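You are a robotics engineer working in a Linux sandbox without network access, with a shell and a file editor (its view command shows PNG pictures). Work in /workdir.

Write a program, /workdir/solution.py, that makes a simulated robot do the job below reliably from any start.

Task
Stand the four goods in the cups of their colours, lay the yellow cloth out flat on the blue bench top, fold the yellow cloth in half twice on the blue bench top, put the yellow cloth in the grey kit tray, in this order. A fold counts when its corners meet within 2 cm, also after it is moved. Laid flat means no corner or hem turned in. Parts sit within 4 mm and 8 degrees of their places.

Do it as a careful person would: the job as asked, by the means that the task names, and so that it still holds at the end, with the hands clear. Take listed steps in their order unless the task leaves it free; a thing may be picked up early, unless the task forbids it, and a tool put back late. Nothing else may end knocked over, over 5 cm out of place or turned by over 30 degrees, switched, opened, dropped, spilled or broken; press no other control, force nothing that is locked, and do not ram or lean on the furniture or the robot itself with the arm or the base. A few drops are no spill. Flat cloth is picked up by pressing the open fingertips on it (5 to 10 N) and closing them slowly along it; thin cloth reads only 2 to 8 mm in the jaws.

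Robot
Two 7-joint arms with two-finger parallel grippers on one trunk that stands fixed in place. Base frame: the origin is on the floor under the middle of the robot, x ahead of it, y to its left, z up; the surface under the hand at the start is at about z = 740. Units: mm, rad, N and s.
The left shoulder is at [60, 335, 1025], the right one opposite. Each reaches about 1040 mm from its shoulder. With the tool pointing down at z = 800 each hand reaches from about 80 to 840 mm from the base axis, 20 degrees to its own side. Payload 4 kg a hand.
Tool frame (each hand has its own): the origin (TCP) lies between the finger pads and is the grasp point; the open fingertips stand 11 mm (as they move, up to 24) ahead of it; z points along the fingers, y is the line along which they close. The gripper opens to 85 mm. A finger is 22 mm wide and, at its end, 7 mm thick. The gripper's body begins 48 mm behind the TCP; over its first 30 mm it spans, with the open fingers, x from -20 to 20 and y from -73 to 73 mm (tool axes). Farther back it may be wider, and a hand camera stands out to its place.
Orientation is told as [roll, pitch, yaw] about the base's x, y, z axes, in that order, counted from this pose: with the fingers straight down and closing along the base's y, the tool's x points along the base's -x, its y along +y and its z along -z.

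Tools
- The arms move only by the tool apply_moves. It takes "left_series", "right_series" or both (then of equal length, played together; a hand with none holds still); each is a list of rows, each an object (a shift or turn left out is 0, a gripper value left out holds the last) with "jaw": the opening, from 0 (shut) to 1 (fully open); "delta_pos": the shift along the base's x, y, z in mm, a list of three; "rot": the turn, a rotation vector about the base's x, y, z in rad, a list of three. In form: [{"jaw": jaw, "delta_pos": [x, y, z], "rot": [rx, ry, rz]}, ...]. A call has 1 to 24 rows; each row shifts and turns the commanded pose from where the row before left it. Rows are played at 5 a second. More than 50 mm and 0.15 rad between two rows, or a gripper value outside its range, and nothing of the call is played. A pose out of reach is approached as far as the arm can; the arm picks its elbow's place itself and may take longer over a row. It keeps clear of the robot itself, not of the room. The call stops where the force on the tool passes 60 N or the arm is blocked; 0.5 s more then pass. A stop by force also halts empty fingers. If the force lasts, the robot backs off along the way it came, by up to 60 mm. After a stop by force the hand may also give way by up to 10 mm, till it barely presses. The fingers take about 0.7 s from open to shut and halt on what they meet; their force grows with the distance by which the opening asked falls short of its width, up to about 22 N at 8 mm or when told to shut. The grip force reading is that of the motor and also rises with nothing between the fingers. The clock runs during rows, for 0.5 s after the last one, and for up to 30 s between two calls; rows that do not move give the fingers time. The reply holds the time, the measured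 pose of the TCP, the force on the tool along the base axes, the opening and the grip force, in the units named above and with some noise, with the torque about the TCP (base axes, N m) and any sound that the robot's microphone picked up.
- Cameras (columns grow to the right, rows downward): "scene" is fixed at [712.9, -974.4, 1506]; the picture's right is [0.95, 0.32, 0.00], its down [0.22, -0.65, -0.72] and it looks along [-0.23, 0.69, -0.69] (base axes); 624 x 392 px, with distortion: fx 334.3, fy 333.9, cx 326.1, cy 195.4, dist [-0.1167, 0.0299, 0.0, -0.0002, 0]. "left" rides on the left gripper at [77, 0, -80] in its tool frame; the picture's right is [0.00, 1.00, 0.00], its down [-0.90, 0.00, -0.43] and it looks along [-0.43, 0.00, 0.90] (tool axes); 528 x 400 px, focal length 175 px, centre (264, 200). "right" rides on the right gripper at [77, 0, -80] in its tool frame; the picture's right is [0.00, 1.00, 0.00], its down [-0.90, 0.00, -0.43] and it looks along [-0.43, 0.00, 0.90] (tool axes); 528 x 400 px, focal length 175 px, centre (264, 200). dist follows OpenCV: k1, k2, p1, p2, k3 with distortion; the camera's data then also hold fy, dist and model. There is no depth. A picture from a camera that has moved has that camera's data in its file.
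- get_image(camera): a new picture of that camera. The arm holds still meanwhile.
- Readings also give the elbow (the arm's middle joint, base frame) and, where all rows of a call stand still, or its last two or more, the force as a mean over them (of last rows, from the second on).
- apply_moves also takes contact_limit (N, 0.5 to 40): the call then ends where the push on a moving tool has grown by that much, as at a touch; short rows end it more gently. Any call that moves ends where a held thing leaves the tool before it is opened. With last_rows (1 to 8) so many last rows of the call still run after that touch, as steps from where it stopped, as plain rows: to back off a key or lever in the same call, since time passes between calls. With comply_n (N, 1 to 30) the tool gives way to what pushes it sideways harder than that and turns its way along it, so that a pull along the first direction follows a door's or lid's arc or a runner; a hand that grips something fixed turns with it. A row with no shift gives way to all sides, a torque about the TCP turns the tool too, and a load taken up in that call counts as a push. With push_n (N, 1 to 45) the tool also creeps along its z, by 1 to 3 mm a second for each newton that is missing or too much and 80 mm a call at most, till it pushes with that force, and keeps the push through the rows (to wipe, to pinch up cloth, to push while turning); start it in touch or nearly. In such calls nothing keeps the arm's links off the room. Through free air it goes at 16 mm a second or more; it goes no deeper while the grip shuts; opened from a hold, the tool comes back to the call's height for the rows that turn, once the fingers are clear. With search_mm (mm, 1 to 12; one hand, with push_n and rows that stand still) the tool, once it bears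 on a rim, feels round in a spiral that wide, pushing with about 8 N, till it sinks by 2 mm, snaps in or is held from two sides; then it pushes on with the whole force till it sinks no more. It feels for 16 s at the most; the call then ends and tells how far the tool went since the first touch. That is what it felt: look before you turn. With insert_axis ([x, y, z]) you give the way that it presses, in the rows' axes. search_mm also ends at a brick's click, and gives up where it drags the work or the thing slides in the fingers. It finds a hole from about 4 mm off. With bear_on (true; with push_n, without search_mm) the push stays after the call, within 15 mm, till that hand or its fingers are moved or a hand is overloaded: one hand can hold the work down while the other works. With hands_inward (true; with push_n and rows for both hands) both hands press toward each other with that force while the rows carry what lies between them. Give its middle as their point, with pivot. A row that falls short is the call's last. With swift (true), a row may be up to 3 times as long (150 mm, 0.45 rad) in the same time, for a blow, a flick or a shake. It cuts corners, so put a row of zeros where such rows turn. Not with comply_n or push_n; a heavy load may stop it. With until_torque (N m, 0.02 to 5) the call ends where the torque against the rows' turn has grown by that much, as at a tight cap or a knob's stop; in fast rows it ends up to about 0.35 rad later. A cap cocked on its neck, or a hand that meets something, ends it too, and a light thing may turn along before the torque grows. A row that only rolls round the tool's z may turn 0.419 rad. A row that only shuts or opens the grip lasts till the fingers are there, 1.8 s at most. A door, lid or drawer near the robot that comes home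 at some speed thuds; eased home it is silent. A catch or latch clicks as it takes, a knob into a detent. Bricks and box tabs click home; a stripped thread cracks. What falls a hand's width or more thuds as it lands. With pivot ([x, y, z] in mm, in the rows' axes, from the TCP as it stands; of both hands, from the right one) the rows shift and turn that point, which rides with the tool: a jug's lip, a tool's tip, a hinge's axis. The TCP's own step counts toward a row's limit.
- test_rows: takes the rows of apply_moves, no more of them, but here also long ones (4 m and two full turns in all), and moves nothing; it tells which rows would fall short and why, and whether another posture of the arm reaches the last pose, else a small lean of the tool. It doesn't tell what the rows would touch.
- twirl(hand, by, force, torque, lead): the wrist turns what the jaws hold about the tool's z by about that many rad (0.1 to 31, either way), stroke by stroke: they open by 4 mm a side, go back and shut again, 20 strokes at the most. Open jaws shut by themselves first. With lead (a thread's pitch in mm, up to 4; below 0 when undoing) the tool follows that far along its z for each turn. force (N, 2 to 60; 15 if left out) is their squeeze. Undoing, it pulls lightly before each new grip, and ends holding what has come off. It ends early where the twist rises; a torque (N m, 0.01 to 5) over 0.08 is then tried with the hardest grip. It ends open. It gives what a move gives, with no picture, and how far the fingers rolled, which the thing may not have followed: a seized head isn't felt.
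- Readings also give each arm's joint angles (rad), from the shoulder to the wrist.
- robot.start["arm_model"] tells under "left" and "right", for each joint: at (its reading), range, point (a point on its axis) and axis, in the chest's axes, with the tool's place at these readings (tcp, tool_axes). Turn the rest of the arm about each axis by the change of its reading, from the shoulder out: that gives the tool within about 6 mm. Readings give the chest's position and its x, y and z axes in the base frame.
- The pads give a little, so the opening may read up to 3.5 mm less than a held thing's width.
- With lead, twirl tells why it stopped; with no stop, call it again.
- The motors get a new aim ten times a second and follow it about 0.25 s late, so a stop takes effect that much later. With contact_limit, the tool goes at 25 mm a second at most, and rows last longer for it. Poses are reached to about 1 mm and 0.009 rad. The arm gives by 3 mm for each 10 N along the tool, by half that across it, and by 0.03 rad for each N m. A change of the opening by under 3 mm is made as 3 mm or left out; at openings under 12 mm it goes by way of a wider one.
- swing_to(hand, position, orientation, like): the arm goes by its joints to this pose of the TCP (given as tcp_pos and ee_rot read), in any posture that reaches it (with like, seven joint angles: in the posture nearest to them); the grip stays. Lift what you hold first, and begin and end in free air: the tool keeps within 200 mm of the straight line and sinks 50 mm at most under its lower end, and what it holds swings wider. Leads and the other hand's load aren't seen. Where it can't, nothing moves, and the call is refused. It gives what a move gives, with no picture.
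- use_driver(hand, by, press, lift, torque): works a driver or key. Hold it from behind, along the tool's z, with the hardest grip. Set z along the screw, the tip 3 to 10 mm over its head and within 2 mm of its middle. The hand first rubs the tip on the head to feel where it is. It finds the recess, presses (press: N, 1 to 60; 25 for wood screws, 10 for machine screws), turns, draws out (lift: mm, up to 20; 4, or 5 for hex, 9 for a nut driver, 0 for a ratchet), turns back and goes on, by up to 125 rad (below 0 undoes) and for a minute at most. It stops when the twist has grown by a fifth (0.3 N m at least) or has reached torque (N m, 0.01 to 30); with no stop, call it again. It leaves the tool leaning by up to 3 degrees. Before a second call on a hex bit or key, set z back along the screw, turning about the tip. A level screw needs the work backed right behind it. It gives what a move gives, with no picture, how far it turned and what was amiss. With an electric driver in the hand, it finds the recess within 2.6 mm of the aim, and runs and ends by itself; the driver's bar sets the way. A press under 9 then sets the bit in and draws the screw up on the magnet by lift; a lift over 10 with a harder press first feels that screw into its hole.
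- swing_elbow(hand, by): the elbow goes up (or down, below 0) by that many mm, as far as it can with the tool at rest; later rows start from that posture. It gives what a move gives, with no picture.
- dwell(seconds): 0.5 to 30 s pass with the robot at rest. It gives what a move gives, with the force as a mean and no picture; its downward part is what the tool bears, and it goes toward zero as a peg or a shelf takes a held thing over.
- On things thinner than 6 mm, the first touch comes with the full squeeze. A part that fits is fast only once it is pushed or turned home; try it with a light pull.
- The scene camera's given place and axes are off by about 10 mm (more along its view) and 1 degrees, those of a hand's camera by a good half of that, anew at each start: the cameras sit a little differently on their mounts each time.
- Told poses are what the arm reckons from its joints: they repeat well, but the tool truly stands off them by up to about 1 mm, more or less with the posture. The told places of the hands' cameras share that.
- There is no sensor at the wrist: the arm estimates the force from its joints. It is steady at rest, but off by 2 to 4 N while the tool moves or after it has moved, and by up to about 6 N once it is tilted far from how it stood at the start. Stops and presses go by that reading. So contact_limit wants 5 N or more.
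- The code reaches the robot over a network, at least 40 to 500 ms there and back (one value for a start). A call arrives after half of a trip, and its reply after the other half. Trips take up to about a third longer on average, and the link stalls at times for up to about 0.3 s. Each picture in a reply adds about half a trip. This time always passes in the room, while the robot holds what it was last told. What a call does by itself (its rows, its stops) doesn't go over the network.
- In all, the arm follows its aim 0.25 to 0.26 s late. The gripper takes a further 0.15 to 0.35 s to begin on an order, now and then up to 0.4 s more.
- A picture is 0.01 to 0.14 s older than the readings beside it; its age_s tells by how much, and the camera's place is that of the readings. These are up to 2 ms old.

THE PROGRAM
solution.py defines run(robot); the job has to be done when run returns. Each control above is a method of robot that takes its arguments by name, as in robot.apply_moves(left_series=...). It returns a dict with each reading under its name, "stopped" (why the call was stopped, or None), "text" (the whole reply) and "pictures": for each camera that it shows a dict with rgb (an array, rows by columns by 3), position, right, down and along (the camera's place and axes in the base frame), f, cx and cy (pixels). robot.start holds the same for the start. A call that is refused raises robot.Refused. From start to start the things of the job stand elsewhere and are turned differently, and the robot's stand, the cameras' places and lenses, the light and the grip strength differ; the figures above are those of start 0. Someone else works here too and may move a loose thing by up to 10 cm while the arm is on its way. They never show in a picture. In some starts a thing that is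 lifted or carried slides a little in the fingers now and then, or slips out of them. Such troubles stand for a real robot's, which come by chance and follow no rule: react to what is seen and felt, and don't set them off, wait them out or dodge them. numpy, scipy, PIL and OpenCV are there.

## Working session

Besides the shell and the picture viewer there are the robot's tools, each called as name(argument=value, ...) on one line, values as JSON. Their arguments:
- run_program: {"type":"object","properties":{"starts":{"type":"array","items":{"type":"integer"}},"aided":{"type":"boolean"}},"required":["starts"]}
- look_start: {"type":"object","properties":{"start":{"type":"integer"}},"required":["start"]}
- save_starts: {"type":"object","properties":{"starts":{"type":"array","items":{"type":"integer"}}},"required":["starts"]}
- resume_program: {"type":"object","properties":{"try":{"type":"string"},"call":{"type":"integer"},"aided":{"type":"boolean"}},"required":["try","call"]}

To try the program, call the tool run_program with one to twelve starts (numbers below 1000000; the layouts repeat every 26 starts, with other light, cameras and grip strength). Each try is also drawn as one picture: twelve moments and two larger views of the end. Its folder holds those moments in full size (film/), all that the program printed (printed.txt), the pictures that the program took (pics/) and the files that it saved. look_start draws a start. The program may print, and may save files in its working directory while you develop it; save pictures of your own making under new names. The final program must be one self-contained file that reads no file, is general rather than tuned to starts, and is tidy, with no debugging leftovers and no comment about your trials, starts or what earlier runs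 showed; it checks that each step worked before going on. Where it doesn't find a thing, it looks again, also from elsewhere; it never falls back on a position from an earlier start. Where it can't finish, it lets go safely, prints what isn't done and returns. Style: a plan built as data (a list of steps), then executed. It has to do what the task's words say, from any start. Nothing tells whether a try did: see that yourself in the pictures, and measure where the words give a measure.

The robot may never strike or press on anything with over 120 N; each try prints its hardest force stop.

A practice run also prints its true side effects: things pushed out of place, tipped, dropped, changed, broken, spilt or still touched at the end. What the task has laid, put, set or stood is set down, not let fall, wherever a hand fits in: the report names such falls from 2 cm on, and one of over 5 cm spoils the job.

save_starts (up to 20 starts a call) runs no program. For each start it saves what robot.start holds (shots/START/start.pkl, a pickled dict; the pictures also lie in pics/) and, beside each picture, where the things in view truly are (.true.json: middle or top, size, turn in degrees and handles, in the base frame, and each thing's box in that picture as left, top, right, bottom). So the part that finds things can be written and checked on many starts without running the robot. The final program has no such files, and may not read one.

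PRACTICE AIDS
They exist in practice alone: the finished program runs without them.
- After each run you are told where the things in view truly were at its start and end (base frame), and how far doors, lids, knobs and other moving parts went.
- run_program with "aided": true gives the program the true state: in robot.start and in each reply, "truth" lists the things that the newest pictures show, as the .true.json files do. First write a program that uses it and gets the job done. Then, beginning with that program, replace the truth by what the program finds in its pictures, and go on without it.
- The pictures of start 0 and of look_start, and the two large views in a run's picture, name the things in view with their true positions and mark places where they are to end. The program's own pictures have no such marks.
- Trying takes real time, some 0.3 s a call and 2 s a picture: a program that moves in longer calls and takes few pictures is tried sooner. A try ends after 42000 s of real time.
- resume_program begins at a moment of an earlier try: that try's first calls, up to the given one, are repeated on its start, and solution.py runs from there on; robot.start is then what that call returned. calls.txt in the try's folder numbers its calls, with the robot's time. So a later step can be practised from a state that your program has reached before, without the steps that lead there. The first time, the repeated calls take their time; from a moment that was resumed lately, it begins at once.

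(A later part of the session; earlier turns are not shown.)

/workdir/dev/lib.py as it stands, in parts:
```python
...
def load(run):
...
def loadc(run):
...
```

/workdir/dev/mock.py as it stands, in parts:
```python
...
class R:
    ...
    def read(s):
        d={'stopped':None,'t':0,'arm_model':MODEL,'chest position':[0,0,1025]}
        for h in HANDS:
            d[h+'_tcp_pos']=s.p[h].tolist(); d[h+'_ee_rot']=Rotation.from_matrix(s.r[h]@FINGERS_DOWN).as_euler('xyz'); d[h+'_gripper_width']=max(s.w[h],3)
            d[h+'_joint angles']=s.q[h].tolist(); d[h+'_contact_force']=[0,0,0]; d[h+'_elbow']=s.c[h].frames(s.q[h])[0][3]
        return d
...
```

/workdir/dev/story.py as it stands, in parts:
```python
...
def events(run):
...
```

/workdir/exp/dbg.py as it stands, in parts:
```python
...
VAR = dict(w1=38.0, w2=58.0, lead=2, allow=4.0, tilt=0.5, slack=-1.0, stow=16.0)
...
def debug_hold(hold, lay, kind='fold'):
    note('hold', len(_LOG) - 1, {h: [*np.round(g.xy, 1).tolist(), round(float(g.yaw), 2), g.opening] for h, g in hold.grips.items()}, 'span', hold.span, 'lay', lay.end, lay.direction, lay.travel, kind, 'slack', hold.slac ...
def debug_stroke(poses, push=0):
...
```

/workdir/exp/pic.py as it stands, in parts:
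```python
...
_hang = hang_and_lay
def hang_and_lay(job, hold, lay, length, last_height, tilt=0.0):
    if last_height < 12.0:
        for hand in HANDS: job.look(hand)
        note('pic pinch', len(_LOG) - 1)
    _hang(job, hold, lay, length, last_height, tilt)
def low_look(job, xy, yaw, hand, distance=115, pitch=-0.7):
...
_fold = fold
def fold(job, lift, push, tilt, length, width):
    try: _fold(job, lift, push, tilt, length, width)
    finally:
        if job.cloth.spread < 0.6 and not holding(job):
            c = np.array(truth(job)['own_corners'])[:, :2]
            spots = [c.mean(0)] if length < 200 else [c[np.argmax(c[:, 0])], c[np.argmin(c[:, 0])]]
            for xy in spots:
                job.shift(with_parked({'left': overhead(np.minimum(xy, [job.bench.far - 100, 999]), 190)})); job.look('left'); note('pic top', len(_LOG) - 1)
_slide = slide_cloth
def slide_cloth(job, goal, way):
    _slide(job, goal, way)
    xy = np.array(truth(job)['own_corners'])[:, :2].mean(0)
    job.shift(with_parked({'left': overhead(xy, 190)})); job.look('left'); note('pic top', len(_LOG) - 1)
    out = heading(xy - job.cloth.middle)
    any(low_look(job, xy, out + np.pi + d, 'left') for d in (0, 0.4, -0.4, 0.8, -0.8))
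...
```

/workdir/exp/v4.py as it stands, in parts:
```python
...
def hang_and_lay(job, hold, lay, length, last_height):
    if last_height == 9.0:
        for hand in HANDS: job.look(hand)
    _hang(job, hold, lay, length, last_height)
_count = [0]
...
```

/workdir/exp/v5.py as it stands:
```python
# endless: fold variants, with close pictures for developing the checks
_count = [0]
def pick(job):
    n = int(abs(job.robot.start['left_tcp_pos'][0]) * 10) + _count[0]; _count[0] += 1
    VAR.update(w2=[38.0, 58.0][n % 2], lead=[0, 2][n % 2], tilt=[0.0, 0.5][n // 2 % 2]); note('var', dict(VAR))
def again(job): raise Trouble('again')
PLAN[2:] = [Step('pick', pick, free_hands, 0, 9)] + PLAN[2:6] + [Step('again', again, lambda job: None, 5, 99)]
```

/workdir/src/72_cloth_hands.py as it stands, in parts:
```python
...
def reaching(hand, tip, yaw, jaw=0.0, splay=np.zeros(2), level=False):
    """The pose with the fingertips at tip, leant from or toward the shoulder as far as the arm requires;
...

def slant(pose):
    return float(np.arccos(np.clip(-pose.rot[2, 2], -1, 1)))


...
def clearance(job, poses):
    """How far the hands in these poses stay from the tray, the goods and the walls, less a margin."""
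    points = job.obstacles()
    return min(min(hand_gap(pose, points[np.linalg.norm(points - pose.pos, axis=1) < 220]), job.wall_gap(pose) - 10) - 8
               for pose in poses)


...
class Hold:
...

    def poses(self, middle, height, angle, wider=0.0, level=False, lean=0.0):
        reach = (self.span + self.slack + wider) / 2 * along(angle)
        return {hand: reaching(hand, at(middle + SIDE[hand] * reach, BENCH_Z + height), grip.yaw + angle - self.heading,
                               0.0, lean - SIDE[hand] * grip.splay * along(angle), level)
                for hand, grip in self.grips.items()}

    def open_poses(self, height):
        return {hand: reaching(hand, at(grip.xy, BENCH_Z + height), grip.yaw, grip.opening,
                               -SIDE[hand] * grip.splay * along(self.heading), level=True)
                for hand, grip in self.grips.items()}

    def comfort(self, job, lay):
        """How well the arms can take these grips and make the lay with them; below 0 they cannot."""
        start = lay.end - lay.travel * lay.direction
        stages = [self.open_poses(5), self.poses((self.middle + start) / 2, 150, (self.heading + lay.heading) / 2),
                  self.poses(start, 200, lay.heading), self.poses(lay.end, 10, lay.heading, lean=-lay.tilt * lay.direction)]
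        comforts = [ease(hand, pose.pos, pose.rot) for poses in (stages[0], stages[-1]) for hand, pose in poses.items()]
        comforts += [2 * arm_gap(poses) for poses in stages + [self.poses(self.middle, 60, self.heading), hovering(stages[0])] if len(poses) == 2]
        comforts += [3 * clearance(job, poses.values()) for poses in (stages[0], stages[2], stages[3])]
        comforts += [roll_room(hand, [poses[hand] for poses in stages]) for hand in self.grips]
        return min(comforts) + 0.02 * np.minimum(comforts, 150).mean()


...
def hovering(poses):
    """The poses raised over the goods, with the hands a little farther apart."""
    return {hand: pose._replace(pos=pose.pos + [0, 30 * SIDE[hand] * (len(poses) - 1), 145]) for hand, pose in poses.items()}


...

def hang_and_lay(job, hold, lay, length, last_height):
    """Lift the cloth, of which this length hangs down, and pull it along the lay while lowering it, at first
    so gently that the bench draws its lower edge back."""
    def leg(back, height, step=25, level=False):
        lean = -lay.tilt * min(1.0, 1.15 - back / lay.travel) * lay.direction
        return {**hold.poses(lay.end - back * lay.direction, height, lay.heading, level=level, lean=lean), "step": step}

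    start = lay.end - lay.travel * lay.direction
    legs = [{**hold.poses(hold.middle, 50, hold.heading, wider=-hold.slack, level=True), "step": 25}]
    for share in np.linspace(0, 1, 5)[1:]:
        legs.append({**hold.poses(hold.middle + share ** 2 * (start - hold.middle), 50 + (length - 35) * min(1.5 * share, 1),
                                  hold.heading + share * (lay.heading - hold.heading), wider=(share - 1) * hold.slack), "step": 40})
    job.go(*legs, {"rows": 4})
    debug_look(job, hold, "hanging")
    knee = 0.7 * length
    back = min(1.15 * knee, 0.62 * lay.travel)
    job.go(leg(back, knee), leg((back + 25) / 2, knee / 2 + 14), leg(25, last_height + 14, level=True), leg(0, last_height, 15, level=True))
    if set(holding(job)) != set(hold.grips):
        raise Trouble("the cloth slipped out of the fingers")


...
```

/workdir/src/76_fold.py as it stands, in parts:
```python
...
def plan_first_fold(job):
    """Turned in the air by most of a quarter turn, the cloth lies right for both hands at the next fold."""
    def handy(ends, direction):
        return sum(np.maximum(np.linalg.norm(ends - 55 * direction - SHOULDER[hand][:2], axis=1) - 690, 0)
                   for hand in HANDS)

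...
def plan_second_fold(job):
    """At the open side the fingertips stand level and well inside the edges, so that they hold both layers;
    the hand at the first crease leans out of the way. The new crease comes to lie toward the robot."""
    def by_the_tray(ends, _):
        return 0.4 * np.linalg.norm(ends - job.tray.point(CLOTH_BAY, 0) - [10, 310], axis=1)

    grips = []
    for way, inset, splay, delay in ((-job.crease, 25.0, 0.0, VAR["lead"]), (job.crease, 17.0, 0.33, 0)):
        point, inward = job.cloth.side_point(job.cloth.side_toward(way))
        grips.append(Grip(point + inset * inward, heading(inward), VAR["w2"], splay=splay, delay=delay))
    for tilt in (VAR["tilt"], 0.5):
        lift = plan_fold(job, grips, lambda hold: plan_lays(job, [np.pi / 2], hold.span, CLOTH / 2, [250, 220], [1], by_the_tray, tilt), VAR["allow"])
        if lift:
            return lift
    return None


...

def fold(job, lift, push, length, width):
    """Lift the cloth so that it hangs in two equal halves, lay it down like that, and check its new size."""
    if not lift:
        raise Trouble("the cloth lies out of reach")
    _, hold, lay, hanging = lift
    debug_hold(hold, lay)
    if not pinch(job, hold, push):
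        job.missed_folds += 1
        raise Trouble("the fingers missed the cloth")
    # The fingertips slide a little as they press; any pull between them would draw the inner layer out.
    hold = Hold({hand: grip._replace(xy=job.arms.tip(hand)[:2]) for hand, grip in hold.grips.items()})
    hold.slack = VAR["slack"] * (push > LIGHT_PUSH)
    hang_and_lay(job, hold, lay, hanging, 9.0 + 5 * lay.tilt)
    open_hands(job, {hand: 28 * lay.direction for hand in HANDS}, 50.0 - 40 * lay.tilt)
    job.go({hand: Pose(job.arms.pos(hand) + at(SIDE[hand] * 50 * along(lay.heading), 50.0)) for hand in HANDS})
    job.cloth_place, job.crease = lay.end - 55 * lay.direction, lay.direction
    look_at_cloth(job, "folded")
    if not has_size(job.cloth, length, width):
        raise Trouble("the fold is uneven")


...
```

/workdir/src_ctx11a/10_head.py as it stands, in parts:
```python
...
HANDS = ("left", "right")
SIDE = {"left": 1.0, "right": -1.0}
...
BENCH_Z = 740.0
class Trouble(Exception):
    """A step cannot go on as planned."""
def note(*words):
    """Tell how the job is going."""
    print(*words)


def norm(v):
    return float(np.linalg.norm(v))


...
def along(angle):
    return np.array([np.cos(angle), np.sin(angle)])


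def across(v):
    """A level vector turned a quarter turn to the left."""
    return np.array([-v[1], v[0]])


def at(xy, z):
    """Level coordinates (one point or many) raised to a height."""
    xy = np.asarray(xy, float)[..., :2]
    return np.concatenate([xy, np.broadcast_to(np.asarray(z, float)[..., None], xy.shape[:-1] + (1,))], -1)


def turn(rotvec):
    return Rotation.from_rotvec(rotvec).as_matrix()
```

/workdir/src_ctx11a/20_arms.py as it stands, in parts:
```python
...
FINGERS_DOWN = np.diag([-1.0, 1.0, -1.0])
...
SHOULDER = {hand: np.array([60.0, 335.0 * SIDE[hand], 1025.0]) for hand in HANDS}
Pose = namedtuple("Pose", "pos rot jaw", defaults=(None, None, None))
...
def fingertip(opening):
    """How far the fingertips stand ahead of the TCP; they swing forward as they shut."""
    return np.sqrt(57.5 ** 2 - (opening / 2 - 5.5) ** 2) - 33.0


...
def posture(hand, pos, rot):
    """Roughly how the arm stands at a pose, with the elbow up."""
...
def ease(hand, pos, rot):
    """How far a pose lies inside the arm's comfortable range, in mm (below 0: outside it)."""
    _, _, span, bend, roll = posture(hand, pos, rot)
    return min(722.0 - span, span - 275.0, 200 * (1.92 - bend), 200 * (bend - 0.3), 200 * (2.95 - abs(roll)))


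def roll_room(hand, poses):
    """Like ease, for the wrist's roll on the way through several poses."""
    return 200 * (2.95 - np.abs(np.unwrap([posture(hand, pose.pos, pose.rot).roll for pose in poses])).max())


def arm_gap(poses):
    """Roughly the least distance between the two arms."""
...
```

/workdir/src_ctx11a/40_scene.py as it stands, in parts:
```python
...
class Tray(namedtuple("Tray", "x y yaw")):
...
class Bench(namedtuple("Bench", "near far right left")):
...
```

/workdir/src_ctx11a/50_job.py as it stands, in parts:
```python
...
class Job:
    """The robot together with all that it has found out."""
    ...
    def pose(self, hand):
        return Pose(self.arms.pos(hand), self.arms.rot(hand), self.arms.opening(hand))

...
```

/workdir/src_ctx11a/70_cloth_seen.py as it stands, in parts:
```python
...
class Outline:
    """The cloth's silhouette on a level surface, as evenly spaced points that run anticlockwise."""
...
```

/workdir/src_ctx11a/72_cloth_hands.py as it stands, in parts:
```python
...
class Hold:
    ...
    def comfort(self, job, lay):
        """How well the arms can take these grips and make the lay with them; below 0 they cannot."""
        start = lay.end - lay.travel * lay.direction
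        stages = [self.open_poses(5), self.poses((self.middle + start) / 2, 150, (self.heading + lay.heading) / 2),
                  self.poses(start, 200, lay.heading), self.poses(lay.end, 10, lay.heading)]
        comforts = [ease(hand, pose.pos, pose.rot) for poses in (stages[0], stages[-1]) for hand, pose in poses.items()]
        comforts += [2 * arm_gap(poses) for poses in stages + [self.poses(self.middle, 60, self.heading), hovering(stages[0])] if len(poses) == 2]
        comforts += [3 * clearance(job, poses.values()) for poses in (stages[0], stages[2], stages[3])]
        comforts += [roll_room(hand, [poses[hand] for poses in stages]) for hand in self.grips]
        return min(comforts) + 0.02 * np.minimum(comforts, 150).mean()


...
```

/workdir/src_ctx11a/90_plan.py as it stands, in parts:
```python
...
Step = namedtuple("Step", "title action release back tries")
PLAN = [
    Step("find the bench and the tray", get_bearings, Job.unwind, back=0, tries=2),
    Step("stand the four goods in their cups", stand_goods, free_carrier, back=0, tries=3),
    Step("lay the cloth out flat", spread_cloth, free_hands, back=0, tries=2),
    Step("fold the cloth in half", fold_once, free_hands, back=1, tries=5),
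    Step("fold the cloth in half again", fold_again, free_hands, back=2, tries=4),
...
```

```bash
cd /workdir && sed -i 's/^VAR = .*/VAR = dict(w1=38.0, w2=58.0, lead=2, allow=2.0, tilt=0.5, tilt1=0.0, slack=-1.0, stow=16.0, bite=42.0, way="tow")/; s/^_LIMIT = .*/_LIMIT = 1800/' exp/dbg.py && sed -i "s/'slack', hold.slack)/'slack', hold.slack, 'tilt', lay.tilt)/" exp/dbg.py && sed -i 's/^VAR=.*/VAR=dict(w1=38.0,w2=58.0,lead=2,allow=2.0,tilt=0.8,tilt1=0.5,slack=-1.0,stow=16.0,bite=42.0,way="tow")/' dev/lib.py && python3 - <<'E'
p='exp/pic.py'; s=open(p).read()
s=s.replace("def hang_and_lay(job, hold, lay, length, last_height, tilt=0.0):\n    if last_height < 12.0:","def hang_and_lay(job, hold, lay, length, last_height):\n    if last_height != 12.0:")
s=s.replace("_hang(job, hold, lay, length, last_height, tilt)","_hang(job, hold, lay, length, last_height)")
s=s.replace("def fold(job, lift, push, tilt, length, width):\n    try: _fold(job, lift, push, tilt, length, width)","def fold(job, lift, push, length, width):\n    try: _fold(job, lift, push, length, width)")
s=s.replace("    _slide(job, goal, way)\n","    _slide(job, goal, way)\n    if job.cloth.spread > 0.4: return\n")
open(p,'w').write(s)
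open('exp/v6.py','w').write('''# endless: fold variants, with close pictures for developing the checks
_count = [0]
def pick(job):
    n = int(abs(job.robot.start['left_tcp_pos'][0]) * 10) + _count[0]; _count[0] += 1
    m = int(abs(job.robot.start['left_tcp_pos'][1]) * 10) + _count[0]
    VAR.update(tilt=[0.5, 0.8][n % 2], tilt1=[0.0, 0.5][n // 2 % 2], way=['tow', 'hang'][m // 2 % 2], bite=[42.0, 32.0][m % 2]); VAR['allow'] = 2.0 if VAR['tilt'] < 0.6 else 0.0; note('var', dict(VAR))
def again(job): raise Trouble('again')
PLAN[2:] = [Step('pick', pick, free_hands, 0, 9)] + [s._replace(tries=20) for s in PLAN[2:6]] + [Step('again', again, lambda job: None, 5, 99)]
''')
E
cat > dev/t54.py <<'E'
# feasibility of the fold plans on logged outlines
import sys; sys.path.insert(0,'/workdir/dev'); from story import *
for d in sorted(glob.glob(f'/workdir/runs/{sys.argv[1]}_start*')):
    run=os.path.basename(d); E=events(run); L,cams,V,b,t=loadc(run)
    job=Job.__new__(Job); job.bench,job.tray,job.goods,job.missed_folds=b,t,{},0
    for i,e in enumerate(E):
        if e['label']=='folded' and e['o'].spread>0.45 and 'd' in e:
            job.cloth=E[i-1]['o']; t0=time.time(); l=plan_first_fold(job)
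            s=f"{run[-2:]} near {b.near:.0f} f1 "+(f"{l.lay.end.round()} {l.lay.direction} {l.lay.travel} tilt {l.lay.tilt}" if l else 'none')
            if l:
                dd=l.lay.direction; c=l.lay.end-55*dd
                P=[c+dd*a*78+across(dd)*bb*157 for a,bb in ((-1,-1),(1,-1),(1,1),(-1,1))]
                job.cloth=Outline(np.concatenate([np.linspace(a,bb,60,endpoint=False) for a,bb in zip(P,np.roll(P,-1,0))])); job.crease=dd
                l=plan_second_fold(job); s+=' f2 '+(f"{l.lay.end.round()} {l.lay.travel} tilt {l.lay.tilt}" if l else 'none')
            print(s,'%.1fs'%(time.time()-t0))
E
python3 dev/t54.py 048
```

```text
76 near 216 f1 [415. 220.] [-0.34  0.94] 270 tilt 0.5 f2 none 0.5s
76 near 216 f1 [405. 230.] [-0.34  0.94] 270 tilt 0.5 f2 none 0.5s
77 near 216 f1 [415. 220.] [-0.34  0.94] 270 tilt 0.5 f2 none 0.4s
78 near 266 f1 [456. 160.] [-0.34  0.94] 270 tilt 0.5 f2 none 0.4s
78 near 266 f1 [456. 160.] [-0.34  0.94] 270 tilt 0.5 f2 none 0.5s
79 near 415 f1 [585. 140.] [-0.34  0.94] 240 tilt 0.5 f2 none 0.4s
81 near 365 f1 [545. 170.] [-0.34  0.94] 270 tilt 0.5 f2 none 0.4s
82 near 365 f1 [545. 180.] [-0.34  0.94] 270 tilt 0.5 f2 none 0.4s
84 near 266 f1 [446. 180.] [-0.34  0.94] 270 tilt 0.5 f2 none 0.4s
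85 near 416 f1 [586. 210.] [-0.34  0.94] 240 tilt 0.5 f2 none 0.5s
86 near 365 f1 [545. 180.] [-0.34  0.94] 270 tilt 0.5 f2 none 0.4s
86 near 365 f1 [545. 180.] [-0.34  0.94] 270 tilt 0.5 f2 none 0.4s
87 near 267 f1 [447. 170.] [-0.34  0.94] 270 tilt 0.5 f2 none 0.5s
87 near 267 f1 [447. 170.] [-0.34  0.94] 270 tilt 0.5 f2 none 0.4s
```

```bash
cd /workdir && cat >> dev/t54.py <<'E'
            if os.environ.get('X'):
                def comfort(self, job, lay):
                    start = lay.end - lay.travel * lay.direction
                    stages = [self.open_poses(5), self.poses((self.middle + start) / 2, 150, (self.heading + lay.heading) / 2),
                              self.poses(start, 200, lay.heading), self.poses(lay.end, 10, lay.heading, lean=-lay.tilt * lay.direction)]
                    return dict(ease=[ease(hand, pose.pos, pose.rot) for poses in (stages[0], stages[-1]) for hand, pose in poses.items()],
                       gap=[2 * arm_gap(poses) for poses in stages + [self.poses(self.middle, 60, self.heading), hovering(stages[0])] if len(poses) == 2],
                       clear=[3 * clearance(job, poses.values()) for poses in (stages[0], stages[2], stages[3])],
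                       roll=[roll_room(hand, [poses[hand] for poses in stages]) for hand in self.grips])
                _bh=best_hold
                def best_hold(job,grips,lf):
                    h,l,c=_bh(job,grips,lf); print('   ',l.end.round(),l.tilt,'%.0f'%c,{k:np.round(v).astype(int).tolist() for k,v in comfort(h,job,l).items()}); return h,l,c
                plan_second_fold(job); best_hold=_bh
E
X=1 python3 dev/t54.py 048 | cut -c1-220 | sed -n '1,3p;10,12p;16,21p'
```

```text
76 near 216 f1 [415. 220.] [-0.34  0.94] 270 tilt 0.5 f2 none 0.4s
76 near 216 f1 [405. 230.] [-0.34  0.94] 270 tilt 0.5 f2 none 0.4s
77 near 216 f1 [415. 220.] [-0.34  0.94] 270 tilt 0.5 f2 none 0.4s
85 near 416 f1 [586. 210.] [-0.34  0.94] 240 tilt 0.5 f2 none 0.4s
86 near 365 f1 [545. 180.] [-0.34  0.94] 270 tilt 0.5 f2 none 0.4s
86 near 365 f1 [545. 180.] [-0.34  0.94] 270 tilt 0.5 f2 none 0.4s
```

```bash
cd /workdir && sed -i 's/plan_second_fold(job); best_hold=_bh/import lib; lib.best_hold=best_hold; plan_second_fold(job); lib.best_hold=best_hold=_bh/' dev/t54.py && X=1 python3 dev/t54.py 048 | cut -c1-220 | sed -n '1,3p;10,12p;16,21p'
```

```text
76 near 216 f1 [415. 220.] [-0.34  0.94] 270 tilt 0.5 f2 none 0.4s
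    [435.  10.] 0.8 -97 {'ease': [9, 121, -46, 46], 'gap': [-97, -45, -45, -51, -45, 17], 'clear': [273, 178, 236], 'roll': [176, 273]}
    [385.   0.] 0.5 -97 {'ease': [9, 121, 11, 27], 'gap': [-97, -45, -45, -72, -45, 17], 'clear': [273, 238, 267], 'roll': [78, 353]}
78 near 266 f1 [456. 160.] [-0.34  0.94] 270 tilt 0.5 f2 none 0.4s
    [466.   0.] 0.8 -72 {'ease': [10, 118, -19, 52], 'gap': [-73, -45, -36, -51, -45, 37], 'clear': [273, 232, 273], 'roll': [220, 278]}
    [436. -30.] 0.5 -72 {'ease': [10, 118, 25, 19], 'gap': [-73, -45, -41, -47, -45, 37], 'clear': [273, 232, 273], 'roll': [220, 349]}
79 near 415 f1 [585. 140.] [-0.34  0.94] 240 tilt 0.5 f2 none 0.4s
    [585.  10.] 0.8 -50 {'ease': [47, 45, 67, 69], 'gap': [-48, -30, 8, -51, -45, 62], 'clear': [273, 273, 237], 'roll': [224, 323]}
    [565.  10.] 0.5 -47 {'ease': [47, 45, 19, 6], 'gap': [-48, -30, 13, -35, -45, 62], 'clear': [273, 273, 267], 'roll': [223, 323]}
81 near 365 f1 [545. 170.] [-0.34  0.94] 270 tilt 0.5 f2 none 0.4s
    [535. -40.] 0.8 -50 {'ease': [33, 60, 57, 62], 'gap': [-48, -38, -6, -51, -45, 62], 'clear': [273, 273, 240], 'roll': [224, 284]}
    [535. -40.] 0.5 -47 {'ease': [33, 60, 20, 15], 'gap': [-48, -38, -6, -35, -45, 62], 'clear': [273, 273, 268], 'roll': [224, 336]}
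```

```bash
cd /workdir && grep -h -B1 "## hold.*58.0.* fold" runs/048_start8[1-6]/dbg.txt | cut -c1-200 | head -12; diff src_ctx10a/20_arms.py src/20_arms.py; diff src_ctx10a/72_cloth_hands.py src_ctx11a/72_cloth_hands.py; grep -n "def across" -A3 src/*.py | head
```

```text
    comfort 38.01
## hold 376 {'left': [544.0, 183.3, -1.25, 58.0], 'right': [581.6, 72.0, 1.9, 58.0]} span 117.49 lay [535. -30.] [-1.  0.] 250 fold slack 0.00
--
    comfort 29.25
## hold 260 {'left': [483.9, 64.5, -1.19, 58.0], 'right': [527.0, -42.7, 1.95, 58.0]} span 115.61 lay [436.04  20.  ] [-1.  0.] 250 fold slack 0.00
--
    comfort 11.99
## hold 351 {'left': [583.3, 219.7, -1.19, 58.0], 'right': [626.4, 113.4, 1.96, 58.0]} span 114.76 lay [526.35  90.  ] [-1.  0.] 250 fold slack 0.00
--
    comfort 33.22
## hold 360 {'left': [542.9, 180.9, -1.21, 58.0], 'right': [585.2, 70.3, 1.94, 58.0]} span 118.43 lay [534.78  10.  ] [-1.  0.] 250 fold slack 0.00
src/10_head.py:53:def across(v):
src/10_head.py-54-    """A level vector turned a quarter turn to the left."""
src/10_head.py-55-    return np.array([-v[1], v[0]])
src/10_head.py-56-
```

```bash
cd /workdir && sed -i "s/print('   ',l.end.round(),l.tilt,/print('   ',h.grips,h.span,l.end.round(),l.tilt,/" dev/t54.py && X=1 python3 dev/t54.py 048 | cut -c1-520 | sed -n '20p'; grep -n "splay" src_ctx10a/76_fold.py; cat runs/048_start81/solution.py 2>/dev/null | grep -n "25.0, 0.0" ; ls runs/048_start81
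```

```text
    {'left': Grip(xy=array([542.82, 175.64]), yaw=-1.2207963645924547, opening=58.0, draw=array([0., 0.]), splay=0.33, delay=0), 'right': Grip(xy=array([581.91,  68.55]), yaw=5.062388942587131, opening=58.0, draw=array([0., 0.]), splay=0.0, delay=2)} 114.00000002438816 [535. -40.] 0.8 -50 {'ease': [33, 60, 57, 62], 'gap': [-48, -38, -6, -51, -45, 62], 'clear': [273, 273, 240], 'roll': [224, 284]}
31:    for way, inset, splay, delay in ((-job.crease, 25.0, 0.0, VAR["lead"]), (job.crease, 17.0, 0.33, 0)):
33:        grips.append(Grip(point + inset * inward, heading(inward), VAR["w2"], splay=splay, delay=delay))
2188:    for way, inset, splay, delay in ((-job.crease, 25.0, 0.0, VAR["lead"]), (job.crease, 17.0, 0.33, 0)):
calls.txt
dbg.txt
film
film.png
job.pkl
log.pkl
pics
printed.txt
solution.py
```

```bash
cd /workdir && cat > dev/t55.py <<'E'
import sys; sys.path.insert(0,'/workdir/dev'); from lib import *
for hand,y,sp,yaw in (('left',20,0.33,-np.pi/2),('left',20,0.0,-np.pi/2),('right',-95,0,np.pi/2),('right',-95,0.33,np.pi/2)):
  for x in (385,450,535,585):
    s=f'{hand} sp{sp} x{x}'
    for tilt in (0,0.5,0.8):
        p=reaching(hand,np.array([x,y,750.]),yaw,0.0,np.array([tilt,-SIDE[hand]*sp])); a=posture(hand,p.pos,p.rot)
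        s+=' | span %3.0f bend %.2f roll %5.2f'%(a.span,a.bend,a.roll)
    print(s)
for r,rng in (('048_start86',range(360,372)),):
    L=pickle.load(open(f'/workdir/runs/{r}/log.pkl','rb'))
    for i in rng:
        if 'left_joint angles' in L[i][1]: print(i,np.round(L[i][1]['left_joint angles'],2),np.round(L[i][1]['right_joint angles'],2),np.round(L[i][1]['right_tcp_pos']))
print(np.round(L[0][1]['arm_model']['right']['range'],2).tolist())
E
python3 dev/t55.py
```

```text
left sp0.33 x385 | span 387 bend 0.35 roll -1.28 | span 270 bend 0.63 roll  0.97 | span 243 bend 1.15 roll  0.89
left sp0.33 x450 | span 443 bend 0.47 roll -1.45 | span 315 bend 0.50 roll  1.02 | span 274 bend 1.07 roll  1.04
left sp0.33 x535 | span 520 bend 0.64 roll -1.57 | span 371 bend 0.40 roll  0.99 | span 330 bend 0.90 roll  1.17
left sp0.33 x585 | span 566 bend 0.75 roll -1.62 | span 403 bend 0.38 roll  0.95 | span 368 bend 0.78 roll  1.21
left sp0.0 x385 | span 456 bend 0.60 roll -2.34 | span 356 bend 0.44 roll  2.15 | span 329 bend 0.80 roll  1.59
left sp0.0 x450 | span 505 bend 0.71 roll -2.25 | span 390 bend 0.40 roll  2.37 | span 352 bend 0.77 roll  1.68
left sp0.0 x535 | span 573 bend 0.87 roll -2.16 | span 446 bend 0.36 roll  2.75 | span 396 bend 0.69 roll  1.84
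left sp0.0 x585 | span 615 bend 0.98 roll -2.11 | span 482 bend 0.36 roll  3.02 | span 427 bend 0.63 roll  1.95
right sp0 x385 | span 408 bend 0.49 roll -2.21 | span 292 bend 0.45 roll  1.75 | span 294 bend 0.68 roll  1.70
right sp0 x450 | span 462 bend 0.61 roll -2.12 | span 333 bend 0.38 roll  1.98 | span 287 bend 0.87 roll  1.43
right sp0 x535 | span 535 bend 0.78 roll -2.04 | span 373 bend 0.37 roll  1.94 | span 339 bend 0.77 roll  1.62
right sp0 x585 | span 580 bend 0.89 roll -2.00 | span 402 bend 0.36 roll  1.96 | span 375 bend 0.69 roll  1.73
right sp0.33 x385 | span 353 bend 0.36 roll -0.99 | span 382 bend 0.36 roll -2.32 | span 361 bend 0.34 roll  3.14
right sp0.33 x450 | span 414 bend 0.47 roll -1.22 | span 270 bend 0.63 roll  0.99 | span 219 bend 1.34 roll  1.01
right sp0.33 x535 | span 495 bend 0.63 roll -1.39 | span 346 bend 0.41 roll  0.90 | span 286 bend 1.05 roll  1.15
right sp0.33 x585 | span 543 bend 0.74 roll -1.46 | span 382 bend 0.38 roll  0.84 | span 329 bend 0.90 roll  1.18
361 [ 0.59  0.46  0.07  1.8  -0.15  0.8  -1.13] [ 0.64  0.51  0.77  1.69 -0.39  1.09  0.16] [ 506. -275.  936.]
362 [ 0.59  0.46  0.07  1.8  -0.14  0.8  -1.13] [ 0.26  0.44  0.19  1.68 -0.09  1.03 -0.12] [ 505. -275.  935.]
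363 [ 0.23  0.5   0.28  1.75 -0.58  0.88 -1.56] [ 0.76  0.93  0.4   0.86 -0.32  1.4  -1.65] [587.  39. 910.]
364 [ 0.17  0.76  0.1   1.86 -0.82  0.51 -1.32] [ 0.78  1.13  0.36  0.91 -0.36  1.16 -1.67] [585.  70. 764.]
365 [ 0.17  0.77  0.09  1.86 -0.83  0.5  -1.32] [ 0.78  1.13  0.36  0.91 -0.36  1.15 -1.68] [586.  72. 763.]
366 [ 0.18  0.76  0.09  1.86 -0.82  0.51 -1.32] [ 0.79  1.13  0.36  0.92 -0.36  1.15 -1.68] [586.  72. 766.]
369 [ 0.29  0.7   0.25  1.46 -0.57  0.97 -1.53] [ 0.68  1.08  0.41  0.62 -0.37  1.49 -1.84] [629.  39. 880.]
370 [ 0.29  0.7   0.25  1.46 -0.57  0.97 -1.53] [ 0.61  1.07  0.13  0.62 -0.12  1.46 -1.94] [629.  39. 880.]
371 [ 0.26  1.06  0.22  0.65 -0.57  1.22 -1.59] [ 0.41  1.04  0.16  0.65 -0.16  1.15 -1.91] [777. -49. 906.]
[[-3.05, 3.05], [-2.2, 2.2], [-3.05, 3.05], [0.03, 2.53], [-3.05, 3.05], [-2.04, 2.04], [-3.05, 3.05]]
```

```bash
cd /workdir && cat > dev/t55.py <<'E'
import sys,re; sys.path.insert(0,'/workdir/dev'); from lib import *
for d in sorted(glob.glob('/workdir/runs/048_start*')):
    L=pickle.load(open(d+'/log.pkl','rb')); var={}
    for l in open(d+'/dbg.txt'):
        if l.startswith('## var'): var=eval(l[7:],{'np':np})
        m=re.match(r"## hold (\d+) .* span (\S+) .* fold ",l)
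        if m and float(m[2])<200 and var['tilt']>0:
            i=int(m[1]); k=[j for j in range(i+6,min(i+22,len(L))) if 'left_tcp_pos' in L[j][1] and L[j][1]['left_tcp_pos'][2]<790 and L[j][1]['left_gripper_width']<18][-1:]
            for j in k:
                s=d[-2:]+' w%d'%var['w2']
                for h in HANDS:
                    R=Rotation.from_euler('xyz',L[j][1][h+'_ee_rot']).as_matrix()@FINGERS_DOWN
                    s+=f" {h[0]} z{R[:2,2]} q{np.round(L[j][1][h+'_joint angles'][3:],1)}"
                print(s)
E
python3 dev/t55.py
```

```text
78 w58 l z[ 0.48 -0.  ] q[ 2.1  0.5  0.1 -3.1] r z[0.48 0.13] q[ 2.4 -0.6 -0.4 -1.8]
84 w58 l z[ 0.48 -0.  ] q[ 2.2  0.1 -0.1 -2.6] r z[0.47 0.32] q[ 2.4 -0.  -0.6 -2.2]
85 w58 l z[ 0.47 -0.31] q[ 2.3  0.5 -0.5 -2.4] r z[0.47 0.  ] q[ 1.8 -0.1  0.3 -2.3]
86 w38 l z[ 0.47 -0.31] q[ 2.2  0.3 -0.4 -2.4] r z[ 0.48 -0.  ] q[ 1.9 -0.3  0.1 -2.1]
86 w58 l z[ 0.48 -0.31] q[ 2.2 -0.1 -0.4 -1.9] r z[ 0.48 -0.  ] q[ 2.  -0.   0.1 -2.4]
87 w38 l z[ 0.48 -0.  ] q[ 2.   0.2  0.1 -2.7] r z[0.47 0.31] q[ 2.5 -0.  -0.6 -2.1]
```

```bash
cd /workdir && python3 - <<'E'
p='src/72_cloth_hands.py'; s=open(p).read()
a=s.index("    def poses(self, middle, height"); b=s.index("    def open_poses")
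s=s[:a]+'''    def poses(self, middle, height, angle, wider=0.0, level=False, lean=np.zeros(2)):
        reach = (self.span + self.slack + wider) / 2 * along(angle)
        return {hand: leant(reaching(hand, at(middle + SIDE[hand] * reach, BENCH_Z + height), grip.yaw + angle - self.heading,
                                     0.0, -SIDE[hand] * grip.splay * along(angle), level), lean)
                for hand, grip in self.grips.items()}

'''+s[b:]
s=s.replace('''def slant(pose):''','''def leant(pose, lean):
    """The pose turned about its fingertips so that the fingers point further toward a level vector, by its length."""
    rot = turn([lean[1], -lean[0], 0.0]) @ pose.rot
    return Pose(pose.pos + (pose.rot - rot)[:, 2] * fingertip(pose.jaw), rot, pose.jaw)


def slant(pose):''')
s=s.replace("self.poses(start, 200, lay.heading), self.poses(lay.end, 10, lay.heading, lean=-lay.tilt * lay.direction)]","self.poses(start, 200, lay.heading), self.poses(lay.end, 10, lay.heading)]")
s=s.replace('''        return min(comforts) + 0.02''','''        if lay.tilt:
            last = self.poses(lay.end, 14, lay.heading, level=True, lean=-lay.tilt * lay.direction)
            arms = [posture(hand, pose.pos, pose.rot) for hand, pose in last.items()]
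            comforts += [2 * arm_gap(last), 3 * clearance(job, last.values())]
            comforts += [min(724 - arm.span, arm.span - 262, 200 * (1.95 - arm.bend)) for arm in arms]
        return min(comforts) + 0.02''')
open(p,'w').write(s)
E
cat > dev/t56.py <<'E'
import sys; sys.path.insert(0,'/workdir/dev'); from lib import *
import lib; lib.VAR['tilt']=0.5
job=Job.__new__(Job); job.goods,job.missed_folds={},0
job.bench,job.tray=Bench(216,994,-555,544),Tray(500,-345,0)
for sgn in (1,-1):
    dd=sgn*across(along(0.35)); print('crease',dd)
    for y in range(240,-61,-50):
        s='%4d '%y
        for x in range(380,720,40):
            c=np.array([x,y]); P=[c+dd*a*79+across(dd)*bb*157 for a,bb in ((-1,-1),(1,-1),(1,1),(-1,1))]
            job.cloth=Outline(np.concatenate([np.linspace(a,bb,60,endpoint=False) for a,bb in zip(P,np.roll(P,-1,0))])); job.crease=dd
            s+=' %d'%x if plan_second_fold(job) else '   .'
        print(s)
E
python3 dev/t56.py; python3 dev/t54.py 048
```

```text
crease [-0.34  0.94]
 240    . 420 460 500 540 580   .   .   .
 190    .   . 460 500 540 580 620   .   .
 140    .   . 460 500 540 580 620   .   .
  90    .   . 460 500 540 580 620 660   .
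  40    . 420 460 500 540 580 620 660   .
 -10  380 420 460 500 540 580 620 660 700
 -60  380 420 460 500 540 580 620 660 700
crease [ 0.34 -0.94]
 240  380 420 460 500 540 580   .   .   .
 190  380 420 460 500 540 580 620   .   .
 140  380 420 460 500 540 580 620   .   .
  90  380 420 460 500 540 580 620 660   .
  40  380 420 460 500 540 580 620 660   .
 -10  380 420 460 500 540 580 620 660 700
 -60  380 420 460 500 540 580 620 660 700
76 near 216 f1 [415. 220.] [-0.34  0.94] 270 tilt 0.5 f2 none 0.5s
76 near 216 f1 [405. 230.] [-0.34  0.94] 270 tilt 0.5 f2 none 0.4s
77 near 216 f1 [415. 220.] [-0.34  0.94] 270 tilt 0.5 f2 none 0.4s
78 near 266 f1 [456. 160.] [-0.34  0.94] 270 tilt 0.5 f2 [436. -30.] 250 tilt 0.5 0.4s
78 near 266 f1 [456. 160.] [-0.34  0.94] 270 tilt 0.5 f2 [436. -30.] 250 tilt 0.5 0.4s
79 near 415 f1 [585. 140.] [-0.34  0.94] 240 tilt 0.5 f2 [565.  10.] 250 tilt 0.8 0.3s
81 near 365 f1 [545. 170.] [-0.34  0.94] 270 tilt 0.5 f2 [535. -40.] 250 tilt 0.8 0.3s
82 near 365 f1 [545. 180.] [-0.34  0.94] 270 tilt 0.5 f2 [535. -30.] 250 tilt 0.8 0.3s
84 near 266 f1 [446. 180.] [-0.34  0.94] 270 tilt 0.5 f2 [436.  20.] 250 tilt 0.5 0.4s
85 near 416 f1 [586. 210.] [-0.34  0.94] 240 tilt 0.0 f2 [536.  70.] 250 tilt 0.8 0.6s
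86 near 365 f1 [545. 180.] [-0.34  0.94] 270 tilt 0.5 f2 [535.  20.] 250 tilt 0.8 0.3s
86 near 365 f1 [545. 180.] [-0.34  0.94] 270 tilt 0.5 f2 [535.  20.] 250 tilt 0.8 0.3s
87 near 267 f1 [447. 170.] [-0.34  0.94] 270 tilt 0.5 f2 [487. -20.] 220 tilt 0.8 0.3s
87 near 267 f1 [447. 170.] [-0.34  0.94] 270 tilt 0.5 f2 [487. -20.] 220 tilt 0.8 0.3s
```

```bash
cd /workdir && python3 - <<'E'
p='src/76_fold.py'; s=open(p).read()
s=s.replace('''        return sum(np.maximum(np.linalg.norm(ends - 55 * direction - SHOULDER[hand][:2], axis=1) - 690, 0)
                   for hand in HANDS)''','''        far = sum(np.maximum(np.linalg.norm(ends - 55 * direction - SHOULDER[hand][:2], axis=1) - 690, 0) for hand in HANDS)
        return far + 2 * np.maximum(415 - np.linalg.norm(ends - SHOULDER["left"][:2], axis=1), 0)''')
s=s.replace('by_the_tray, tilt), VAR["allow"])','by_the_tray, tilt), 6.0 - 6 * tilt)')
open(p,'w').write(s)
E
python3 dev/t54.py 048 | head -5; dev/build.sh exp/dbg.py exp/pic.py exp/v6.py; sed -n 40,80p dev/mock.py
```

```text
76 near 216 f1 [495. 110.] [ 0.34 -0.94] 270 tilt 0.5 f2 none 0.4s
76 near 216 f1 [495. 110.] [ 0.34 -0.94] 270 tilt 0.5 f2 none 0.4s
77 near 216 f1 [495. 110.] [ 0.34 -0.94] 270 tilt 0.5 f2 none 0.4s
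78 near 266 f1 [456. 160.] [-0.34  0.94] 270 tilt 0.5 f2 [436. -30.] 250 tilt 0.5 0.4s
78 near 266 f1 [456. 160.] [-0.34  0.94] 270 tilt 0.5 f2 [436. -30.] 250 tilt 0.5 0.4s
                for key,v in (('span',735-a.span),('j%d'%(lim.argmin()+1),100*lim.min()+8),('q2',100*q[1]+12),('wall',job.bench.left-s.c[h].frames(q)[0][3][1]-55),('low',hand_corners(Pose(s.p[h],s.r[h],s.w[h]))[:,2].min()-740)): s.worst[h[0]+key]=min(s.worst.get(h[0]+key,999),v)
            s.worst['gap']=min(s.worst.get('gap',999),arm_gap({h:Pose(s.p[h],s.r[h]) for h in HANDS}))
        return s.read()
def report():
    print(' ',{k:round(float(v)) for k,v in rob.worst.items() if v<(-8 if k[1:]=='low' else 0 if k[1:]=='span' else 10)} or '',f'sw{rob.swings}',end=''); rob.worst.clear(); rob.swings=0
def debug(*a):
    if a[0]=="comfort": print("    c",np.round(a[1]),end="")
def note(*a): pass
def debug_look(*a): pass
def debug_tell(*a): pass
KIND=['']
def bluntness(v,o,k): return o.corner_gaps[k]
def debug_corner(*a): pass
LAST=[]; CNT=[0]; smooth_cloth=globals().get("_smooth",smooth_cloth); VAR["tol"]=1.0
def debug_stroke(*a): report(); print('  tow',end='')
def debug_hold(hold,lay,kind=''):
    report(); KIND[0]=kind
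    assert len(LAST)<9
    LAST.append((hold,lay)); print('  hold',kind,round(hold.heading,2),round(hold.span),'lay',lay.end,lay.direction,lay.travel)
def trace_cloth(view,level=0):
    if not LAST: return poly(np.array([(-80,-60),(60,-80),(70,30),(20,140),(-70,50)])+job.cloth_place),True
    hold,lay=LAST[-1]; d=lay.direction; n=across(d); e=lay.end
    if len(hold.grips)==1: return poly([e+20*d,e-250*d+80*n,e-400*d,e-250*d-80*n]),True
    if hold.span>300: return poly([e+180*n,e-240*d-15*n,e-50*d-230*n,e-180*n]),True
    if STEP==fold_once: return rect(e-60*d,d,157,315),True
    if STEP==stow_cloth: return rect(job.tray.point(CLOTH_BAY,0),along(job.tray.yaw),157,157),True
    if STEP==fold_again: return rect(e-45*d,d,157,157),True
    if KIND[0]=='turn': return rect(e-105*d,d,245,315),True
    CNT[0]+=1
    c=e-146*d
    if CNT[0]<6: return poly([c+157*(d-n),c+157*(d+n),c-135*d+157*n,c-157*d+135*n,c-157*(d+n)]),True
    return rect(c,d,*((315,315) if CNT[0]>7 else (300,300))),True
def find_tray(job): job.look_from('right',viewpoint('right',job.tray.point(53,0),1000,facing('right',job.tray.point(53,0),0.3),0.1))
Job.look=lambda s,h:None
for near,by,tray in ((216,-55,None),(420,95,None),(420,-55,None),(216,95,None),(216,-5,Tray(366,-108,-1.46))):
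    rob=R(); job=Job.__new__(Job); job.robot=rob; job.arms=Arms(rob); job.bench=Bench(near,near+578,by-549,by+549); job.tray=tray or Tray(near+199,by-290,0.0)
    job.arms.side_wall=job.bench.left; job.goods={}; job.missed_folds=0; job.seated=set(GOODS); set_tray(job,job.tray); job.cloth_place=np.array([near+240.,by+230]); LAST.clear(); _JOBS[:]=[job]; print(job.bench)
    CNT[0]=0
    try:
        for title,STEP in [p[:2] for p in PLAN[2:7] if p[0]!='pick']: STEP(job)
        debug_hold(*LAST[-1])
```

```bash
cd /workdir && cat > dev/t56.py <<'E'
import sys; sys.path.insert(0,'/workdir/dev'); from lib import *
import lib; lib.VAR['tilt']=0.5
job=Job.__new__(Job); job.goods,job.missed_folds={},0
_bh=best_hold
def bh(job,grips,lf):
    h,lay,c=_bh(job,grips,lf)
    last = h.poses(lay.end, 14, lay.heading, level=True, lean=-lay.tilt * lay.direction); arms = [posture(hand, pose.pos, pose.rot) for hand, pose in last.items()]
    print('   ',lay.end,lay.travel,'c %.0f gap %.0f'%(c,2*arm_gap(last)),[(round(a.span),round(a.bend,2)) for a in arms],[p.rot[:2,2] for p in last.values()]); return h,lay,c
lib.best_hold=bh
for near in (216,266):
 for by in (-55,-5,95):
  job.bench,job.tray=Bench(near,near+578,by-549,by+549),Tray(near+199,by-290,0)
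  for sgn in (1,-1):
    dd=sgn*across(along(0.35)); print(near,by,sgn,end='')
    c=np.array([480,by+160]); P=[c+dd*a*79+across(dd)*bb*157 for a,bb in ((-1,-1),(1,-1),(1,1),(-1,1))]
    job.cloth=Outline(np.concatenate([np.linspace(a,bb,60,endpoint=False) for a,bb in zip(P,np.roll(P,-1,0))])); job.crease=dd
    lib.VAR['tilt']=0.5; l=plan_second_fold(job)
E
python3 dev/t56.py | cut -c1-170
```

```text
216 -55 1    [405. -10.] 250 c 3 gap 47 [(264, 0.62), (326, 0.42)] [array([ 0.45, -0.32]), array([ 0.48, -0.  ])]
216 -55 -1    [405. -10.] 250 c -10 gap 47 [(342, 0.42), (251, 0.67)] [array([ 0.48, -0.  ]), array([0.45, 0.32])]
    [405. -10.] 250 c -10 gap 47 [(342, 0.42), (251, 0.67)] [array([ 0.48, -0.  ]), array([0.45, 0.32])]
216 -5 1    [395.   0.] 250 c -11 gap 47 [(250, 0.67), (328, 0.42)] [array([ 0.45, -0.32]), array([ 0.48, -0.  ])]
    [395.   0.] 250 c -11 gap 47 [(250, 0.67), (328, 0.42)] [array([ 0.45, -0.32]), array([ 0.48, -0.  ])]
216 -5 -1    [395.   0.] 250 c -11 gap 47 [(328, 0.42), (250, 0.67)] [array([ 0.48, -0.  ]), array([0.45, 0.32])]
    [395.   0.] 250 c -11 gap 47 [(328, 0.42), (250, 0.67)] [array([ 0.48, -0.  ]), array([0.45, 0.32])]
216 95 1    [435.  60.] 220 c -12 gap 47 [(249, 0.67), (400, 0.43)] [array([ 0.45, -0.32]), array([ 0.48, -0.  ])]
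    [435.  60.] 220 c -12 gap 47 [(249, 0.67), (400, 0.43)] [array([ 0.45, -0.32]), array([ 0.48, -0.  ])]
216 95 -1    [405.  60.] 250 c 19 gap 47 [(286, 0.44), (300, 0.51)] [array([ 0.48, -0.  ]), array([0.45, 0.32])]
266 -55 1    [436. -30.] 250 c 9 gap 47 [(300, 0.51), (329, 0.39)] [array([ 0.45, -0.32]), array([ 0.48, -0.  ])]
266 -55 -1    [436. -30.] 250 c 4 gap 47 [(376, 0.4), (264, 0.62)] [array([ 0.48, -0.  ]), array([0.45, 0.32])]
266 -5 1    [436.  10.] 250 c 13 gap 47 [(275, 0.59), (360, 0.39)] [array([ 0.45, -0.32]), array([ 0.48, -0.  ])]
266 -5 -1    [436.  10.] 250 c 27 gap 47 [(344, 0.39), (287, 0.55)] [array([ 0.48, -0.  ]), array([0.45, 0.32])]
266 95 1    [456.  60.] 250 c 8 gap 47 [(268, 0.61), (412, 0.42)] [array([ 0.45, -0.32]), array([ 0.48, -0.  ])]
266 95 -1    [456.  60.] 250 c 35 gap 47 [(321, 0.38), (335, 0.41)] [array([ 0.48, -0.  ]), array([0.45, 0.32])]
```

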